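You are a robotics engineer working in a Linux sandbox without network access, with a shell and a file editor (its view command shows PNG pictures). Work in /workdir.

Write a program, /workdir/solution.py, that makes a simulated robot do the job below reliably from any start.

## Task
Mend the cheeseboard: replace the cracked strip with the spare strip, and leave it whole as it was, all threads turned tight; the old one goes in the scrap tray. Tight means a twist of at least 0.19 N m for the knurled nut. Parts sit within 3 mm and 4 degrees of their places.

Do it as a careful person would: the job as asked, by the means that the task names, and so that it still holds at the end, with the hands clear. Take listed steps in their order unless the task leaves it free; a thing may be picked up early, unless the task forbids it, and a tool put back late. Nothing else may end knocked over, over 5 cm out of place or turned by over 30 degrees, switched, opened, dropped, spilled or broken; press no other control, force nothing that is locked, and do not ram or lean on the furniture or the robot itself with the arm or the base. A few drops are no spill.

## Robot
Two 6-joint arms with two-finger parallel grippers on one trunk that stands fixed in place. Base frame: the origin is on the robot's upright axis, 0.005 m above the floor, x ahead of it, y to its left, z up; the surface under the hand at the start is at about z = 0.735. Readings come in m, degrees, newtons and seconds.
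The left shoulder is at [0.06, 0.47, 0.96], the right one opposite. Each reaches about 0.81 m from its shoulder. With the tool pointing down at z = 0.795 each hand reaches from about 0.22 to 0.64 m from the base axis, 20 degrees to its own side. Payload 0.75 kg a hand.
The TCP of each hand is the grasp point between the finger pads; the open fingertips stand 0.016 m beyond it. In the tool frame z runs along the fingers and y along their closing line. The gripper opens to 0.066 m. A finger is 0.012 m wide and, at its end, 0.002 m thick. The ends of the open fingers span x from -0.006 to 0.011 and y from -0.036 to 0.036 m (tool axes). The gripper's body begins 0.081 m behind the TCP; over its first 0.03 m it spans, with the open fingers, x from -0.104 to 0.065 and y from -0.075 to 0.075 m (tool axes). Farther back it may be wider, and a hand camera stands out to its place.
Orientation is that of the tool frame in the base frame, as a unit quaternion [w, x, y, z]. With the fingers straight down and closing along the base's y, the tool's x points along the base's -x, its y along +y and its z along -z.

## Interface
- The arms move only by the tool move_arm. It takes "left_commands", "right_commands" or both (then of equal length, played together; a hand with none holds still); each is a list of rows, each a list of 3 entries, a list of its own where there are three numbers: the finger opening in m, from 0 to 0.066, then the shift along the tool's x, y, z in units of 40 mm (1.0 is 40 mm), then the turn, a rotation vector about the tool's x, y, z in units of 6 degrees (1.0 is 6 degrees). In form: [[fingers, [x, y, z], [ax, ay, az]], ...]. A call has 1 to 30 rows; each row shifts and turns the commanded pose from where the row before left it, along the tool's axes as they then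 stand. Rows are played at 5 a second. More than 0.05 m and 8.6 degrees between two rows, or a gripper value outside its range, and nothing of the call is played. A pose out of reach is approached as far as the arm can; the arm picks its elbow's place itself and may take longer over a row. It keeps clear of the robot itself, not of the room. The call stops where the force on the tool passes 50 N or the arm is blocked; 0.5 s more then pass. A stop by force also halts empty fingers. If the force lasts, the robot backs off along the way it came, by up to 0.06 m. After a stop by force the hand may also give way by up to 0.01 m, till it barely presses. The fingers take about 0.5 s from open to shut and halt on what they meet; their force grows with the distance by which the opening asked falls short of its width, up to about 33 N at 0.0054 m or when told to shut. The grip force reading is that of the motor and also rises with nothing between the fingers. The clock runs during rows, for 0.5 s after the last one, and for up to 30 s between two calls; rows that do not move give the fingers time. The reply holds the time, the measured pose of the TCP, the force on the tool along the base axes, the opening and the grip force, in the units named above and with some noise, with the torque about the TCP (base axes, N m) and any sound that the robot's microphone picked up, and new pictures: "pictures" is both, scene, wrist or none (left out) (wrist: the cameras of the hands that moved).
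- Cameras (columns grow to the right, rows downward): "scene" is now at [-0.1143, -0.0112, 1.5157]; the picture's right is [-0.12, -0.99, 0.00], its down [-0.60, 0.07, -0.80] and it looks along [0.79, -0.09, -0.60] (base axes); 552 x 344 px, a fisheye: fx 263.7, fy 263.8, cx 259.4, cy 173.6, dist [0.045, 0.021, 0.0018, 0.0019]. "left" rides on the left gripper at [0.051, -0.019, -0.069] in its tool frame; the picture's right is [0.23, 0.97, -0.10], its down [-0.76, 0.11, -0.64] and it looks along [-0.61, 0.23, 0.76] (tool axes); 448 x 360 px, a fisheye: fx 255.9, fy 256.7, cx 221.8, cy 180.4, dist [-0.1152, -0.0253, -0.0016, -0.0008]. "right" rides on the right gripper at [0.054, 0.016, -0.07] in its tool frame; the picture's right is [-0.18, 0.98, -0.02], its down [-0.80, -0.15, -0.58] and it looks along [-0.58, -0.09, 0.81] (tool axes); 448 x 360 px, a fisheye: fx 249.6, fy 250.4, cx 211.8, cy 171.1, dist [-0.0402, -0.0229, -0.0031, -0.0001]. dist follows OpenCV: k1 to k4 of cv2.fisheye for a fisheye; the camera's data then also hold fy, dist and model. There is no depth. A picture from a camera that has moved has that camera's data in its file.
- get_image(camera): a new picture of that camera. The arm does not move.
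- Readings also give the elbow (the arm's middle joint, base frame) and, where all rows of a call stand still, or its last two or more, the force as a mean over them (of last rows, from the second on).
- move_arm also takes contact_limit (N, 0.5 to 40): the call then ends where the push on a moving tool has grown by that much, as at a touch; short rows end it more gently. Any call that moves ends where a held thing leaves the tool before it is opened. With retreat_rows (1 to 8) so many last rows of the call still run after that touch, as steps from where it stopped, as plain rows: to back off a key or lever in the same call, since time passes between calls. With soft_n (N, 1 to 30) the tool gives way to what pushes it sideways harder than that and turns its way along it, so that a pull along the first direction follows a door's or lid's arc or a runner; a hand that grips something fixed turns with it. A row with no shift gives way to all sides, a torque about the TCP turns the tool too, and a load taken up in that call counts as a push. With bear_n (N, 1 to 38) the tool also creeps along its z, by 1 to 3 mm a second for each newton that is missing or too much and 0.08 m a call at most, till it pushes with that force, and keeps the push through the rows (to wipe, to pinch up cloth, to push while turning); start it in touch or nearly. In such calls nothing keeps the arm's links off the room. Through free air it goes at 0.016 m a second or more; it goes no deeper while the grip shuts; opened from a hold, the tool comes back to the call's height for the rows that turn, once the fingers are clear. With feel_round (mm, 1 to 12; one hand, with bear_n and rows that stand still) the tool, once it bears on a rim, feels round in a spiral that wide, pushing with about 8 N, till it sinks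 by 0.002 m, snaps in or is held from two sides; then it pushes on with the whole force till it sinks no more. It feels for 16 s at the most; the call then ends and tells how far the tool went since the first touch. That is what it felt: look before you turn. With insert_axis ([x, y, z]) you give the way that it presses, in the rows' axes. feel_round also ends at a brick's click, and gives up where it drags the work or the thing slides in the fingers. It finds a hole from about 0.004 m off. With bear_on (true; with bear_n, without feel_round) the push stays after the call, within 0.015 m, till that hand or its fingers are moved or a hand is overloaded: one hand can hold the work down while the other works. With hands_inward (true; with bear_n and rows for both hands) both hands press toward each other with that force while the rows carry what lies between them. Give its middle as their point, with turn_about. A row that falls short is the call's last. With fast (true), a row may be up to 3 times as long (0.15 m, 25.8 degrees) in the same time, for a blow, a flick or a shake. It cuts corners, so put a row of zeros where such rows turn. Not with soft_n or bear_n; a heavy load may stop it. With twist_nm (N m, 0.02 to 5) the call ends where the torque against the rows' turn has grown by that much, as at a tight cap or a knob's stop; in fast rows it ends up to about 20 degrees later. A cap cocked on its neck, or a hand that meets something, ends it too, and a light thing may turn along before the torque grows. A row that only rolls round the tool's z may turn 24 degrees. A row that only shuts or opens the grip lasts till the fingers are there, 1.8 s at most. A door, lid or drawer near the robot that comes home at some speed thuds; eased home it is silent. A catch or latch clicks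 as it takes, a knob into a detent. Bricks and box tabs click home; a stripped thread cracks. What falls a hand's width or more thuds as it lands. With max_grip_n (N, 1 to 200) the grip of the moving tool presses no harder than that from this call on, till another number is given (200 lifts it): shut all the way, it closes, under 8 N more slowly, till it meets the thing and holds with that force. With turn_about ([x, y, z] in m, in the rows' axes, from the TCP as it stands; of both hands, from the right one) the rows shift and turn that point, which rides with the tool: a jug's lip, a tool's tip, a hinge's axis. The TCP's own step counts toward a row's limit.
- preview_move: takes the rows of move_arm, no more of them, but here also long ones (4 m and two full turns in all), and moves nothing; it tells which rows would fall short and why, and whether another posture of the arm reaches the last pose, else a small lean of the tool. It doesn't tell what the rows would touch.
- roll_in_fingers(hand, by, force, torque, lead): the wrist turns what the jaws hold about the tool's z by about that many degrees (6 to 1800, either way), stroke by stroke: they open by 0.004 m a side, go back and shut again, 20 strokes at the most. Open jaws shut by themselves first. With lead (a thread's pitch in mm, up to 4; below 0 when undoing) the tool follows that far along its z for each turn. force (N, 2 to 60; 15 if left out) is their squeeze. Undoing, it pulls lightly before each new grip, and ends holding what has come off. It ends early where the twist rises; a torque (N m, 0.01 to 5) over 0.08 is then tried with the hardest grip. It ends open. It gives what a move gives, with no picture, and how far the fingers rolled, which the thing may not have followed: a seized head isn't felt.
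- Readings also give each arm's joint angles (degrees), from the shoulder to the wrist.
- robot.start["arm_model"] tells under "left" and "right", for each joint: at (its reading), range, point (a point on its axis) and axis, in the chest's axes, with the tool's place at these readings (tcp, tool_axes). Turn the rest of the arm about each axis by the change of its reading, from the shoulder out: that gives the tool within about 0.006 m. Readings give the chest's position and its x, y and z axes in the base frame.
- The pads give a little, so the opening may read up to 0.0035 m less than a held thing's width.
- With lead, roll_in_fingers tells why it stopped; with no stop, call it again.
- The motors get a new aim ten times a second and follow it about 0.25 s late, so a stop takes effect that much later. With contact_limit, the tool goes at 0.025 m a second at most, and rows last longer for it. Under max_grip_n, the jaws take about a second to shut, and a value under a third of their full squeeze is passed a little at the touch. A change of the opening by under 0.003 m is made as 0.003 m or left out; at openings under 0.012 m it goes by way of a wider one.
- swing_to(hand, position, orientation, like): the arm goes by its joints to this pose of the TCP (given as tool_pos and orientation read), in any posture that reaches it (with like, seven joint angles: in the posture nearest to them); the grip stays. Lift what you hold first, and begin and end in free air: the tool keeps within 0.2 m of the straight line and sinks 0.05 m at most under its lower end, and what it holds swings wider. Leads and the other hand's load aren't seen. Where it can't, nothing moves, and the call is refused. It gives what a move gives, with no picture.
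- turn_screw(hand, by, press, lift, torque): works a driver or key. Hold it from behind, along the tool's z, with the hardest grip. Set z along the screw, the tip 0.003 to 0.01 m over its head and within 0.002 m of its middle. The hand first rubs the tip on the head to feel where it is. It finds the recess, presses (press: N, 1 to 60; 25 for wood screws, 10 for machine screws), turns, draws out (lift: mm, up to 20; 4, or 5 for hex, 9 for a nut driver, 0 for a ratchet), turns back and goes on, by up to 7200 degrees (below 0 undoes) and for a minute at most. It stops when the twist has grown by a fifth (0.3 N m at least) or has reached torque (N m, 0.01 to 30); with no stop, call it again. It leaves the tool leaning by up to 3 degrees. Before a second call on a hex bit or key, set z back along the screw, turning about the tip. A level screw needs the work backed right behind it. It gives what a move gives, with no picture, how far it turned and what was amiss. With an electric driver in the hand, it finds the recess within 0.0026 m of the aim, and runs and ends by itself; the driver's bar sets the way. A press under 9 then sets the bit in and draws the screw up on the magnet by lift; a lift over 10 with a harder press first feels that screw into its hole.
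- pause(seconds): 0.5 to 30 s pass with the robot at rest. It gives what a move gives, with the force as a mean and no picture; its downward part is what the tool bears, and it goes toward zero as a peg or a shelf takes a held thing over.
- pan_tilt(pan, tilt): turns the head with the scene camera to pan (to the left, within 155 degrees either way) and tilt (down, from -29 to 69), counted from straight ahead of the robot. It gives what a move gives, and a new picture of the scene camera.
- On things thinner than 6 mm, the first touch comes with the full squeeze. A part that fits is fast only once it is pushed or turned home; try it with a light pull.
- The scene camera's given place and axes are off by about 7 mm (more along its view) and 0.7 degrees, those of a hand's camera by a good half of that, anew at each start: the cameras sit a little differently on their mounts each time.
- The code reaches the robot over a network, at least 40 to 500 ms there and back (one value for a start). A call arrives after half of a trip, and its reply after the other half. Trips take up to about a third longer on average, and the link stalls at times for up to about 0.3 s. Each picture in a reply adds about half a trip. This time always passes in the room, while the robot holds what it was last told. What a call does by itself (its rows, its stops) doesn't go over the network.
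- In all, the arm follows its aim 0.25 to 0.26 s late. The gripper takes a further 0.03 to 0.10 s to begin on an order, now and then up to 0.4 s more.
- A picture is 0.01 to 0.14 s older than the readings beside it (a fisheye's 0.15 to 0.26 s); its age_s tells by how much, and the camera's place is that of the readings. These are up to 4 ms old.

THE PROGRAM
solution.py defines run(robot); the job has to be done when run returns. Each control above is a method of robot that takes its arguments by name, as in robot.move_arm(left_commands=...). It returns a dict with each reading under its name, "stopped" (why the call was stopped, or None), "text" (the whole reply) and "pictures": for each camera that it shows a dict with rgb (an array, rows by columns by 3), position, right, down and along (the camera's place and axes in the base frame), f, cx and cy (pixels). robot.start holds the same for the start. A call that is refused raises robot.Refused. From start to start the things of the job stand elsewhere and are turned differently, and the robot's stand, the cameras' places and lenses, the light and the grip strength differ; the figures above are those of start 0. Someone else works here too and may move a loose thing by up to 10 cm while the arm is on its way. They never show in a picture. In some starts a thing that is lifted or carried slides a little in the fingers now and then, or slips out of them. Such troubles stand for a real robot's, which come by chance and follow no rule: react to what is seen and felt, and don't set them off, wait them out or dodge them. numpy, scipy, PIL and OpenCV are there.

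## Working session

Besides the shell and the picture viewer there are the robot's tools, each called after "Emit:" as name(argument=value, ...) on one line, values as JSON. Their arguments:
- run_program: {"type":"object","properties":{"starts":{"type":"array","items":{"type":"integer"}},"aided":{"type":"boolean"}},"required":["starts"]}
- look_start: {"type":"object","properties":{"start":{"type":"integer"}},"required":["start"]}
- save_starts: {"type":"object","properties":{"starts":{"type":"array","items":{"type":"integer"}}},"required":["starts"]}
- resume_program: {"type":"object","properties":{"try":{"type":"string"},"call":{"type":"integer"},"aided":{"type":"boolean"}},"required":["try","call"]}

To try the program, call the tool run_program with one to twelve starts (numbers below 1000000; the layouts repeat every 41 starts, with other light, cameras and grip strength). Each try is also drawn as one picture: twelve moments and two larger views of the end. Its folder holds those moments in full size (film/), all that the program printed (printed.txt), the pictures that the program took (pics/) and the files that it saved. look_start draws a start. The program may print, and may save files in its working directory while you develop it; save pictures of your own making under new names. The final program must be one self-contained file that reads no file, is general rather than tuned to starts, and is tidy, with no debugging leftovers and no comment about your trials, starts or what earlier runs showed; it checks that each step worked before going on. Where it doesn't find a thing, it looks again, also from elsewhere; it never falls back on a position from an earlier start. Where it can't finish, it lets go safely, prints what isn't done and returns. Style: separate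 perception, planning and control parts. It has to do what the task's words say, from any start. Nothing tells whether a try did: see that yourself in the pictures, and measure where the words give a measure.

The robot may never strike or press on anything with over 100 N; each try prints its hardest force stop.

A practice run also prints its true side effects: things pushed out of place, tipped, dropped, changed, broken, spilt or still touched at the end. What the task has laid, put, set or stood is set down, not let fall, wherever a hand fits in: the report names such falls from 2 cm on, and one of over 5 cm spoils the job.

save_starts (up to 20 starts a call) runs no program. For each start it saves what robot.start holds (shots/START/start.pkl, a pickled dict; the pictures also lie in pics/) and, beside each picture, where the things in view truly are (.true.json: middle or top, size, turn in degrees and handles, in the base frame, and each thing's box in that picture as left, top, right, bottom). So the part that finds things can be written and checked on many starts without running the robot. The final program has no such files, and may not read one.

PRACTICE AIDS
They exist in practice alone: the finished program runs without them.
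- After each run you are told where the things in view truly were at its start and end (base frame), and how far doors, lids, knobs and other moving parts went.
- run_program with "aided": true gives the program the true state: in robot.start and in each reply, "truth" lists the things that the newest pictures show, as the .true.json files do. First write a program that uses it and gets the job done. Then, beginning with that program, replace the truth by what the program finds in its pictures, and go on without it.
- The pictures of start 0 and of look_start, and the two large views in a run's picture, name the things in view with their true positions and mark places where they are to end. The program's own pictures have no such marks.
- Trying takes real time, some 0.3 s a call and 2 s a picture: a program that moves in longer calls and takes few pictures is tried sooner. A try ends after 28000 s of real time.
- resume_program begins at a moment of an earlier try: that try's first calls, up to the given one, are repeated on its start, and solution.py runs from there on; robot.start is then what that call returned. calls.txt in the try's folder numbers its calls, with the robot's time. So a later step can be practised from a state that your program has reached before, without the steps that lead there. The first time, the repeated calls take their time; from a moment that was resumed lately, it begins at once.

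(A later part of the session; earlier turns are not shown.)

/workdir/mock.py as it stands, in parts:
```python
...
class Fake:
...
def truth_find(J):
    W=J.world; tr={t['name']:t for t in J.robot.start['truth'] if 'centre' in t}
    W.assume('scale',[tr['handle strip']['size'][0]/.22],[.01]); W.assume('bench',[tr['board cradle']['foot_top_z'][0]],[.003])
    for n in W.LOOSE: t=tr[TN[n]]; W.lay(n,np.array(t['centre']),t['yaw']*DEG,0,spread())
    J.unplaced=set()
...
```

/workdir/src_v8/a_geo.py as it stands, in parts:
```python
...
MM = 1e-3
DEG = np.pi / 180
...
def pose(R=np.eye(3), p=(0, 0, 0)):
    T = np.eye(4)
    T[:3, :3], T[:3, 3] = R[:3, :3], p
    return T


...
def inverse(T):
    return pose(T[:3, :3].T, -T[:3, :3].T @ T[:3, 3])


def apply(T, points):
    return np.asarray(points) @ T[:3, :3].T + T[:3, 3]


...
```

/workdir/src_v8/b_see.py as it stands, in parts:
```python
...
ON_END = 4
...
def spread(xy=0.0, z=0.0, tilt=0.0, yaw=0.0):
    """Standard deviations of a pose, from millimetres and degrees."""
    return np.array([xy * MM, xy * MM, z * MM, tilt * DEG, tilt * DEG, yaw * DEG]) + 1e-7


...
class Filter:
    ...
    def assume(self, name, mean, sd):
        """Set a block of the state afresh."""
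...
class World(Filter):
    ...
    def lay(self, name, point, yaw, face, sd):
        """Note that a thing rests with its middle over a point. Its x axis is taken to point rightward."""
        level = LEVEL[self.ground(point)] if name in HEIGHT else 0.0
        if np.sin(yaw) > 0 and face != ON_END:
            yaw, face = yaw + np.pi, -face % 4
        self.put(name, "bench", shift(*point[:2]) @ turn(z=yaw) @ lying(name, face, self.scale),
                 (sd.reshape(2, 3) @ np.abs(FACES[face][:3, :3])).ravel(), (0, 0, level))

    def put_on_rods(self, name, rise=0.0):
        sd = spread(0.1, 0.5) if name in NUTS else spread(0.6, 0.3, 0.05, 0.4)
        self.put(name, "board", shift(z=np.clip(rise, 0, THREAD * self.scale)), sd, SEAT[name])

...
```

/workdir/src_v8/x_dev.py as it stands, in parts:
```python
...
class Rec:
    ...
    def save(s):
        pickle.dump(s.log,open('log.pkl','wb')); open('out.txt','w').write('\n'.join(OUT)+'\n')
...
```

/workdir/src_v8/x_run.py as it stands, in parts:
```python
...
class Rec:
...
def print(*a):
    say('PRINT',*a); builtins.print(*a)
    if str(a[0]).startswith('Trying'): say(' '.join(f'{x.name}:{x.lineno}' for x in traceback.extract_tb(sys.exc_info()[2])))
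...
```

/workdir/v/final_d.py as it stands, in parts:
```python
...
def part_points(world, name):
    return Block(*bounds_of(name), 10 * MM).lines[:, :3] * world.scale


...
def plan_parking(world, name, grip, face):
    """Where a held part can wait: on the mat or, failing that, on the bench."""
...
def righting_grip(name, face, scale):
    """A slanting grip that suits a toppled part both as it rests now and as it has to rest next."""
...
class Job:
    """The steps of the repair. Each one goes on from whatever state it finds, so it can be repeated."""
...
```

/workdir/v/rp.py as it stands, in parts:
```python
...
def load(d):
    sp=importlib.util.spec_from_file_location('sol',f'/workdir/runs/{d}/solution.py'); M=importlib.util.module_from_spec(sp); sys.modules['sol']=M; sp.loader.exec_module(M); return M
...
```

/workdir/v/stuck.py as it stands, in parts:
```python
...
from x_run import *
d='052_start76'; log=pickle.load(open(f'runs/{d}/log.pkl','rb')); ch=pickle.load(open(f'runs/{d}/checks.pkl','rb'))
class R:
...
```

Emit:
run_program(starts=[233,234,235,236,237,238,239,243,245,247], aided=false)

```text
start 233: the program ran to its end; ended at 1228 s after 625 calls; force stops 0; side effects: none; picture: runs/053_start233/film.png
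truly, at the start (base frame, m): rod strip middle [0.382, 0.101, 0.849], turned -86.0 degrees; padauk board strip middle [0.382, 0.101, 0.795], turned -86.0 degrees; maple board strip middle [0.382, 0.101, 0.814], turned -86.0 degrees; spare strip middle [0.417, 0.399, 0.774], turned -86.0 degrees; maple board strip middle [0.382, 0.101, 0.875], turned -86.0 degrees; handle strip middle [0.382, 0.101, 0.908], turned -86.0 degrees; knurled nut middle [0.378, 0.171, 0.936], turned -86.0 degrees; knurled nut middle [0.387, 0.031, 0.936], turned -86.0 degrees; cracked strip middle [0.382, 0.101, 0.844], turned -86.0 degrees; scrap tray top [0.429, -0.186, 0.751], turned -79.0 degrees; board cradle middle [0.382, 0.101, 0.763], turned -86.0 degrees; scrap tray middle [0.429, -0.186, 0.766], turned -79.0 degrees; repair parts board middle [0.333, 0.393, 0.754], turned -86.0 degrees; leaflet middle [0.682, 0.046, 0.88], turned -99.0 degrees
truly, at the end (base frame, m): rod strip middle [0.382, 0.101, 0.849], turned -86.0 degrees; padauk board strip middle [0.382, 0.101, 0.795], turned -86.0 degrees; maple board strip middle [0.382, 0.101, 0.814], turned -86.0 degrees; spare strip middle [0.382, 0.1, 0.844], turned -87.0 degrees; maple board strip middle [0.382, 0.1, 0.875], turned -86.0 degrees; handle strip middle [0.382, 0.101, 0.908], turned -86.0 degrees; knurled nut middle [0.378, 0.17, 0.936], turned 62.0 degrees; knurled nut middle [0.386, 0.031, 0.936], turned 153.0 degrees; cracked strip middle [0.433, -0.183, 0.77], turned -80.0 degrees; scrap tray top [0.429, -0.186, 0.751], turned -79.0 degrees; repair parts board middle [0.332, 0.393, 0.754], turned -86.0 degrees; scrap tray middle [0.429, -0.186, 0.766], turned -79.0 degrees; board cradle middle [0.382,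 0.101, 0.763], turned -86.0 degrees
The near nut is tight, at 0.34 N m.
The far nut is tight, at 0.34 N m.
The board is mended and the cracked strip is in the tray.

start 234: the program ran to its end; ended at 1747 s after 884 calls; force stops 0; side effects: none; picture: runs/053_start234/film.png
truly, at the start (base frame, m): rod strip middle [0.451, 0.09, 0.844], turned -95.0 degrees; padauk board strip middle [0.451, 0.09, 0.785], turned -95.0 degrees; maple board strip middle [0.451, 0.09, 0.805], turned -95.0 degrees; spare strip middle [0.536, 0.379, 0.762], turned -95.0 degrees; maple board strip middle [0.451, 0.09, 0.872], turned -95.0 degrees; handle strip middle [0.451, 0.09, 0.908], turned -95.0 degrees; knurled nut middle [0.457, 0.166, 0.938], turned -95.0 degrees; knurled nut middle [0.445, 0.014, 0.938], turned -95.0 degrees; cracked strip middle [0.451, 0.09, 0.839], turned -95.0 degrees; scrap tray top [0.337, -0.236, 0.737], turned -86.0 degrees; workshop drawing middle [0.348, 0.926, 0.873], its own corners [[0.428, 0.825, 0.873], [0.416, 1.035, 0.873], [0.268, 1.026, 0.873], [0.281, 0.817, 0.873]], 100% lying open; finishing pyramid middle [0.545, 0.798, 0.894], turned 41.0 degrees; finishing pyramid middle [0.589, 0.877, 0.894], turned 161.0 degrees; finishing pyramid middle [0.581, 0.922, 0.894], turned 135.0 degrees; scrap tray middle [0.337, -0.236, 0.753], turned -86.0 degrees; finishing pyramid middle [0.579, 0.99, 0.894], turned 160.0 degrees
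truly, at the end (base frame, m): rod strip middle [0.451, 0.09, 0.844], turned -95.0 degrees; padauk board strip middle [0.452, 0.09, 0.785], turned -95.0 degrees; maple board strip middle [0.452, 0.09, 0.805], turned -95.0 degrees; spare strip middle [0.452, 0.09, 0.839], turned -95.0 degrees; maple board strip middle [0.452, 0.09, 0.872], turned -95.0 degrees; handle strip middle [0.452, 0.09, 0.908], turned -95.0 degrees; knurled nut middle [0.458, 0.166, 0.938], turned 163.0 degrees; knurled nut middle [0.445, 0.014, 0.938], turned -70.0 degrees; cracked strip middle [0.339, -0.234, 0.757], turned -86.0 degrees; scrap tray top [0.337, -0.236, 0.737], turned -86.0 degrees; scrap tray middle [0.337, -0.236, 0.753], turned -86.0 degrees; repair parts board middle [0.445, 0.386, 0.741], turned -95.0 degrees
The near nut is tight, at 0.33 N m.
The far nut is tight, at 0.34 N m.
The board is mended and the cracked strip is in the tray.

start 235: the program ran to its end; ended at 1770 s after 790 calls; force stops 0; side effects: none; picture: runs/053_start235/film.png
truly, at the start (base frame, m): rod strip middle [0.442, 0.083, 0.855], turned -92.0 degrees; padauk board strip middle [0.442, 0.083, 0.795], turned -92.0 degrees; maple board strip middle [0.442, 0.083, 0.816], turned -92.0 degrees; spare strip middle [0.516, 0.376, 0.772], turned -92.0 degrees; maple board strip middle [0.442, 0.083, 0.884], turned -92.0 degrees; handle strip middle [0.442, 0.083, 0.92], turned -92.0 degrees; knurled nut middle [0.445, 0.161, 0.951], turned -92.0 degrees; knurled nut middle [0.44, 0.006, 0.951], turned -92.0 degrees; cracked strip middle [0.442, 0.083, 0.85], turned -92.0 degrees; scrap tray top [0.412, -0.246, 0.746], turned -106.0 degrees; board cradle middle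 [0.442, 0.083, 0.76], turned -92.0 degrees; scrap tray middle [0.412, -0.246, 0.763], turned -106.0 degrees; repair parts board middle [0.423, 0.379, 0.75], turned -92.0 degrees
truly, at the end (base frame, m): rod strip middle [0.442, 0.084, 0.855], turned -92.0 degrees; padauk board strip middle [0.443, 0.084, 0.795], turned -92.0 degrees; maple board strip middle [0.443, 0.084, 0.816], turned -92.0 degrees; spare strip middle [0.443, 0.083, 0.85], turned -92.0 degrees; maple board strip middle [0.442, 0.084, 0.884], turned -92.0 degrees; handle strip middle [0.442, 0.084, 0.92], turned -92.0 degrees; knurled nut middle [0.445, 0.161, 0.951], turned 148.0 degrees; knurled nut middle [0.439, 0.006, 0.951], turned -35.0 degrees; cracked strip middle [0.413, -0.243, 0.767], turned -106.0 degrees; scrap tray top [0.412, -0.246, 0.746], turned -106.0 degrees; scrap tray middle [0.412, -0.246, 0.763], turned -106.0 degrees; repair parts board middle [0.423, 0.379, 0.75], turned -92.0 degrees
The near nut is tight, at 0.40 N m.
The far nut is tight, at 0.39 N m.
The board is mended and the cracked strip is in the tray.

start 236: the program ran to its end; ended at 1255 s after 635 calls; force stops 0; side effects: none; picture: runs/053_start236/film.png
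truly, at the start (base frame, m): rod strip middle [0.399, 0.159, 0.85], turned -90.0 degrees; padauk board strip middle [0.399, 0.159, 0.789], turned -90.0 degrees; maple board strip middle [0.399, 0.159, 0.81], turned -90.0 degrees; spare strip middle [0.466, 0.454, 0.765], turned -90.0 degrees; maple board strip middle [0.399, 0.159, 0.879], turned -90.0 degrees; handle strip middle [0.399, 0.159, 0.917], turned -90.0 degrees; knurled nut middle [0.4, 0.238, 0.948], turned -90.0 degrees; knurled nut middle [0.399, 0.08, 0.948], turned -90.0 degrees; cracked strip middle [0.399, 0.159, 0.845], turned -90.0 degrees; scrap tray top [0.417, -0.177, 0.739], turned -86.0 degrees; repair parts board middle [0.371, 0.454, 0.743], turned -90.0 degrees; leaflet middle [0.647, 0.275, 0.867], turned -88.0 degrees; board cradle middle [0.399, 0.159, 0.753], turned -90.0 degrees
truly, at the end (base frame, m): rod strip middle [0.399, 0.159, 0.85], turned -91.0 degrees; padauk board strip middle [0.399, 0.16, 0.789], turned -91.0 degrees; maple board strip middle [0.4, 0.16, 0.81], turned -91.0 degrees; spare strip middle [0.399, 0.159, 0.845], turned -91.0 degrees; maple board strip middle [0.399, 0.159, 0.879], turned -91.0 degrees; handle strip middle [0.399, 0.159, 0.916], turned -91.0 degrees; knurled nut middle [0.4, 0.239, 0.948], turned -11.0 degrees; knurled nut middle [0.399, 0.08, 0.948], turned 115.0 degrees; cracked strip middle [0.418, -0.176, 0.76], turned -86.0 degrees; scrap tray top [0.417, -0.177, 0.739], turned -86.0 degrees; board cradle middle [0.399, 0.159, 0.753], turned -90.0 degrees; scrap tray middle [0.417, -0.177, 0.756], turned -86.0 degrees; repair parts board middle [0.374, 0.454, 0.743], turned -90.0 degrees
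The near nut is tight, at 0.40 N m.
The far nut is tight, at 0.39 N m.
The board is mended and the cracked strip is in the tray.

start 237: the program ran to its end; ended at 1393 s after 737 calls; force stops 0; side effects: none; picture: runs/053_start237/film.png
truly, at the start (base frame, m): rod strip middle [0.404, 0.092, 0.843], turned -97.0 degrees; padauk board strip middle [0.404, 0.092, 0.789], turned -97.0 degrees; maple board strip middle [0.404, 0.092, 0.807], turned -97.0 degrees; spare strip middle [0.492, 0.379, 0.768], turned -97.0 degrees; maple board strip middle [0.404, 0.092, 0.869], turned -97.0 degrees; handle strip middle [0.404, 0.092, 0.902], turned -97.0 degrees; knurled nut middle [0.412, 0.162, 0.929], turned -97.0 degrees; knurled nut middle [0.396, 0.022, 0.929], turned -97.0 degrees; cracked strip middle [0.404, 0.092, 0.838], turned -97.0 degrees; scrap tray top [0.273, -0.192, 0.745], turned -101.0 degrees; scrap tray middle [0.273, -0.192, 0.76], turned -101.0 degrees; board cradle middle [0.404, 0.092, 0.757], turned -97.0 degrees; repair parts board middle [0.409, 0.389, 0.748], turned -97.0 degrees; leaflet middle [0.657, 0.034, 0.874], turned -109.0 degrees
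truly, at the end (base frame, m): rod strip middle [0.404, 0.093, 0.843], turned -97.0 degrees; padauk board strip middle [0.404, 0.093, 0.789], turned -97.0 degrees; maple board strip middle [0.404, 0.093, 0.807], turned -97.0 degrees; spare strip middle [0.404, 0.092, 0.838], turned -97.0 degrees; maple board strip middle [0.404, 0.092, 0.869], turned -97.0 degrees; handle strip middle [0.404, 0.093, 0.901], turned -97.0 degrees; knurled nut middle [0.413, 0.162, 0.929], turned 120.0 degrees; knurled nut middle [0.396, 0.023, 0.929], turned -136.0 degrees; cracked strip middle [0.285, -0.194, 0.763], turned -102.0 degrees; scrap tray top [0.273, -0.192, 0.745], turned -101.0 degrees; scrap tray middle [0.273, -0.192, 0.76], turned -101.0 degrees; repair parts board middle [0.409, 0.388, 0.748], turned -97.0 degrees; board cradle middle [0.404, 0.092, 0.757], turned -97.0 degrees
The near nut is tight, at 0.34 N m.
The far nut is tight, at 0.36 N m.
The board is mended and the cracked strip is in the tray.

start 238: the program ran to its end; ended at 1504 s after 763 calls; force stops 0; side effects: none; picture: runs/053_start238/film.png
truly, at the start (base frame, m): rod strip middle [0.479, 0.146, 0.845], turned -86.0 degrees; padauk board strip middle [0.479, 0.146, 0.784], turned -86.0 degrees; maple board strip middle [0.479, 0.146, 0.805], turned -86.0 degrees; spare strip middle [0.524, 0.445, 0.761], turned -86.0 degrees; maple board strip middle [0.479, 0.146, 0.874], turned -86.0 degrees; handle strip middle [0.479, 0.146, 0.911], turned -86.0 degrees; knurled nut middle [0.474, 0.225, 0.942], turned -86.0 degrees; knurled nut middle [0.484, 0.068, 0.942], turned -86.0 degrees; cracked strip middle [0.479, 0.146, 0.84], turned -86.0 degrees; scrap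 tray top [0.359, -0.12, 0.735], turned -82.0 degrees; scrap tray middle [0.359, -0.12, 0.752], turned -82.0 degrees; board cradle middle [0.479, 0.146, 0.749], turned -86.0 degrees
truly, at the end (base frame, m): rod strip middle [0.479, 0.146, 0.845], turned -86.0 degrees; padauk board strip middle [0.479, 0.146, 0.784], turned -86.0 degrees; maple board strip middle [0.479, 0.146, 0.805], turned -86.0 degrees; spare strip middle [0.479, 0.146, 0.84], turned -87.0 degrees; maple board strip middle [0.479, 0.146, 0.874], turned -86.0 degrees; handle strip middle [0.479, 0.146, 0.911], turned -86.0 degrees; knurled nut middle [0.474, 0.224, 0.942], turned -67.0 degrees; knurled nut middle [0.484, 0.067, 0.942], turned -119.0 degrees; cracked strip middle [0.359, -0.117, 0.756], turned -81.0 degrees; scrap tray top [0.359, -0.12, 0.735], turned -82.0 degrees; scrap tray middle [0.359, -0.12, 0.752], turned -82.0 degrees
The near nut is tight, at 0.45 N m.
The far nut is tight, at 0.36 N m.
The board is mended and the cracked strip is in the tray.

start 239: the program ran to its end; ended at 1462 s after 632 calls; force stops 0; side effects: none; picture: runs/053_start239/film.png
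truly, at the start (base frame, m): rod strip middle [0.4, 0.121, 0.847], turned -96.0 degrees; padauk board strip middle [0.4, 0.121, 0.787], turned -96.0 degrees; maple board strip middle [0.4, 0.121, 0.808], turned -96.0 degrees; spare strip middle [0.492, 0.408, 0.764], turned -96.0 degrees; maple board strip middle [0.4, 0.121, 0.876], turned -96.0 degrees; handle strip middle [0.4, 0.121, 0.912], turned -96.0 degrees; knurled nut middle [0.407, 0.198, 0.943], turned -96.0 degrees; knurled nut middle [0.392, 0.044, 0.943], turned -96.0 degrees; cracked strip middle [0.4, 0.121, 0.842], turned -96.0 degrees; scrap tray top [0.351, -0.215, 0.738], turned -97.0 degrees; scrap tray middle [0.351, -0.215, 0.755], turned -97.0 degrees; board cradle middle [0.4, 0.121, 0.752], turned -96.0 degrees; repair parts board middle [0.399, 0.418, 0.742], turned -96.0 degrees
truly, at the end (base frame, m): rod strip middle [0.4, 0.121, 0.847], turned -96.0 degrees; padauk board strip middle [0.399, 0.121, 0.787], turned -96.0 degrees; maple board strip middle [0.399, 0.121, 0.808], turned -96.0 degrees; spare strip middle [0.4, 0.121, 0.842], turned -96.0 degrees; maple board strip middle [0.4, 0.12, 0.876], turned -96.0 degrees; handle strip middle [0.4, 0.12, 0.912], turned -96.0 degrees; knurled nut middle [0.408, 0.198, 0.943], turned 18.0 degrees; knurled nut middle [0.392, 0.043, 0.943], turned 38.0 degrees; cracked strip middle [0.351, -0.213, 0.759], turned -98.0 degrees; scrap tray top [0.351, -0.215, 0.738], turned -97.0 degrees; scrap tray middle [0.351, -0.215, 0.755], turned -97.0 degrees; repair parts board middle [0.398, 0.418, 0.742], turned -96.0 degrees; board cradle middle [0.4, 0.121, 0.752], turned -96.0 degrees
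Trying again, as the cracked slipped out.
Trying again, as the maple is not seen in its place.
The near nut is tight, at 0.41 N m.
The far nut is tight, at 0.42 N m.
The board is mended and the cracked strip is in the tray.

start 243: the program ran to its end; ended at 2132 s after 1052 calls; force stops 0; side effects: none; picture: runs/053_start243/film.png
truly, at the start (base frame, m): rod strip middle [0.422, 0.095, 0.846], turned -87.0 degrees; padauk board strip middle [0.422, 0.095, 0.785], turned -87.0 degrees; maple board strip middle [0.422, 0.095, 0.806], turned -87.0 degrees; spare strip middle [0.47, 0.393, 0.762], turned -87.0 degrees; maple board strip middle [0.422, 0.095, 0.874], turned -87.0 degrees; handle strip middle [0.422, 0.095, 0.911], turned -87.0 degrees; knurled nut middle [0.418, 0.173, 0.941], turned -87.0 degrees; knurled nut middle [0.426, 0.017, 0.941], turned -87.0 degrees; cracked strip middle [0.422, 0.095, 0.84], turned -87.0 degrees; scrap tray top [0.404, -0.22, 0.736], turned -93.0 degrees; scrap tray middle [0.404, -0.22, 0.753], turned -93.0 degrees; board cradle middle [0.422, 0.095, 0.75], turned -87.0 degrees; repair parts board middle [0.377, 0.388, 0.74], turned -87.0 degrees; leaflet middle [0.659, 0.123, 0.865], turned -86.0 degrees
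truly, at the end (base frame, m): rod strip middle [0.422, 0.094, 0.846], turned -87.0 degrees; padauk board strip middle [0.422, 0.095, 0.785], turned -87.0 degrees; maple board strip middle [0.422, 0.094, 0.806], turned -87.0 degrees; spare strip middle [0.422, 0.095, 0.84], turned -87.0 degrees; maple board strip middle [0.422, 0.094, 0.874], turned -87.0 degrees; handle strip middle [0.626, 0.402, 0.749], turned -177.0 degrees; knurled nut middle [0.4, 0.508, 0.75], turned 38.0 degrees; knurled nut middle [0.343, 0.503, 0.75], turned -135.0 degrees; cracked strip middle [0.406, -0.218, 0.757], turned -93.0 degrees; scrap tray top [0.404, -0.22, 0.736], turned -93.0 degrees; repair parts board middle [0.378, 0.388, 0.74], turned -87.0 degrees; scrap tray middle [0.404, -0.22, 0.753], turned -93.0 degrees; board cradle middle [0.422, 0.095, 0.75], turned -87.0 degrees
Trying again, as the handle slipped out.
Trying again, as the handle is not seen in its place.
Trying again, as the handle is not seen in its place.
Trying again, as the handle is not seen in its place.
Trying again, as the handle is not seen in its place.
Trying again, as the handle is not seen in its place.
Trying again, as the handle is not seen in its place.
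Trying again, as the handle slipped out.
Trying again, as the handle is not seen in its place.
Stopped, as the handle is not seen in its place. Not done: fit strip (handle), fit nut (near nut), fit nut (far nut), inspect (cracked).

start 245: the program ran to its end; ended at 1287 s after 644 calls; force stops 0; side effects: none; picture: runs/053_start245/film.png
truly, at the start (base frame, m): rod strip middle [0.423, 0.18, 0.842], turned -86.0 degrees; padauk board strip middle [0.423, 0.18, 0.784], turned -86.0 degrees; maple board strip middle [0.423, 0.18, 0.804], turned -86.0 degrees; spare strip middle [0.461, 0.479, 0.763], turned -86.0 degrees; maple board strip middle [0.423, 0.18, 0.869], turned -86.0 degrees; handle strip middle [0.423, 0.18, 0.904], turned -86.0 degrees; knurled nut middle [0.418, 0.254, 0.933], turned -86.0 degrees; knurled nut middle [0.428, 0.106, 0.933], turned -86.0 degrees; cracked strip middle [0.423, 0.18, 0.837], turned -86.0 degrees; scrap tray top [0.397, -0.178, 0.738], turned -98.0 degrees; board cradle middle [0.423, 0.18, 0.751], turned -86.0 degrees; scrap tray middle [0.397, -0.178, 0.754], turned -98.0 degrees; repair parts board middle [0.372, 0.472, 0.741], turned -86.0 degrees
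truly, at the end (base frame, m): rod strip middle [0.423, 0.18, 0.842], turned -86.0 degrees; padauk board strip middle [0.423, 0.18, 0.784], turned -86.0 degrees; maple board strip middle [0.423, 0.18, 0.804], turned -86.0 degrees; spare strip middle [0.423, 0.18, 0.837], turned -86.0 degrees; maple board strip middle [0.423, 0.18, 0.869], turned -86.0 degrees; handle strip middle [0.423, 0.18, 0.904], turned -86.0 degrees; knurled nut middle [0.418, 0.254, 0.933], turned -110.0 degrees; knurled nut middle [0.428, 0.106, 0.933], turned -146.0 degrees; cracked strip middle [0.399, -0.179, 0.758], turned -98.0 degrees; scrap tray top [0.397, -0.178, 0.738], turned -98.0 degrees; scrap tray middle [0.397, -0.178, 0.754], turned -98.0 degrees; board cradle middle [0.423, 0.18, 0.751], turned -86.0 degrees; repair parts board middle [0.372, 0.472, 0.741], turned -86.0 degrees
The near nut is tight, at 0.33 N m.
Trying again, as the far nut is not seen in its place.
The far nut is tight, at 0.37 N m.
The board is mended and the cracked strip is in the tray.

start 247: the program ran to its end; ended at 1513 s after 757 calls; force stops 0; side effects: none; picture: runs/053_start247/film.png
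truly, at the start (base frame, m): rod strip middle [0.4, 0.103, 0.836], turned -83.0 degrees; padauk board strip middle [0.4, 0.103, 0.78], turned -83.0 degrees; maple board strip middle [0.4, 0.103, 0.799], turned -83.0 degrees; spare strip middle [0.421, 0.403, 0.759], turned -83.0 degrees; maple board strip middle [0.4, 0.103, 0.862], turned -83.0 degrees; handle strip middle [0.4, 0.103, 0.895], turned -83.0 degrees; knurled nut middle [0.392, 0.174, 0.923], turned -83.0 degrees; knurled nut middle [0.409, 0.032, 0.923], turned -83.0 degrees; cracked strip middle [0.4, 0.103, 0.831], turned -83.0 degrees; scrap tray top [0.498, -0.176, 0.736], turned -93.0 degrees; board cradle middle [0.4, 0.103, 0.748], turned -83.0 degrees; repair parts board middle [0.336, 0.393, 0.739], turned -83.0 degrees; scrap tray middle [0.498, -0.176, 0.751], turned -93.0 degrees
truly, at the end (base frame, m): rod strip middle [0.4, 0.104, 0.836], turned -84.0 degrees; padauk board strip middle [0.4, 0.104, 0.78], turned -84.0 degrees; maple board strip middle [0.4, 0.104, 0.799], turned -84.0 degrees; spare strip middle [0.401, 0.103, 0.831], turned -84.0 degrees; maple board strip middle [0.401, 0.103, 0.862], turned -84.0 degrees; handle strip middle [0.401, 0.103, 0.895], turned -84.0 degrees; knurled nut middle [0.392, 0.174, 0.923], turned 163.0 degrees; knurled nut middle [0.408, 0.033, 0.923], turned -27.0 degrees; cracked strip middle [0.5, -0.176, 0.755], turned -93.0 degrees; scrap tray top [0.498, -0.176, 0.736], turned -93.0 degrees; repair parts board middle [0.336, 0.393, 0.739], turned -83.0 degrees; board cradle middle [0.4, 0.103, 0.748], turned -83.0 degrees; scrap tray middle [0.498, -0.176, 0.751], turned -93.0 degrees
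Trying again, as the cradle is not seen in its place.
The near nut is tight, at 0.33 N m.
The far nut is tight, at 0.32 N m.
The board is mended and the cracked strip is in the tray.
```

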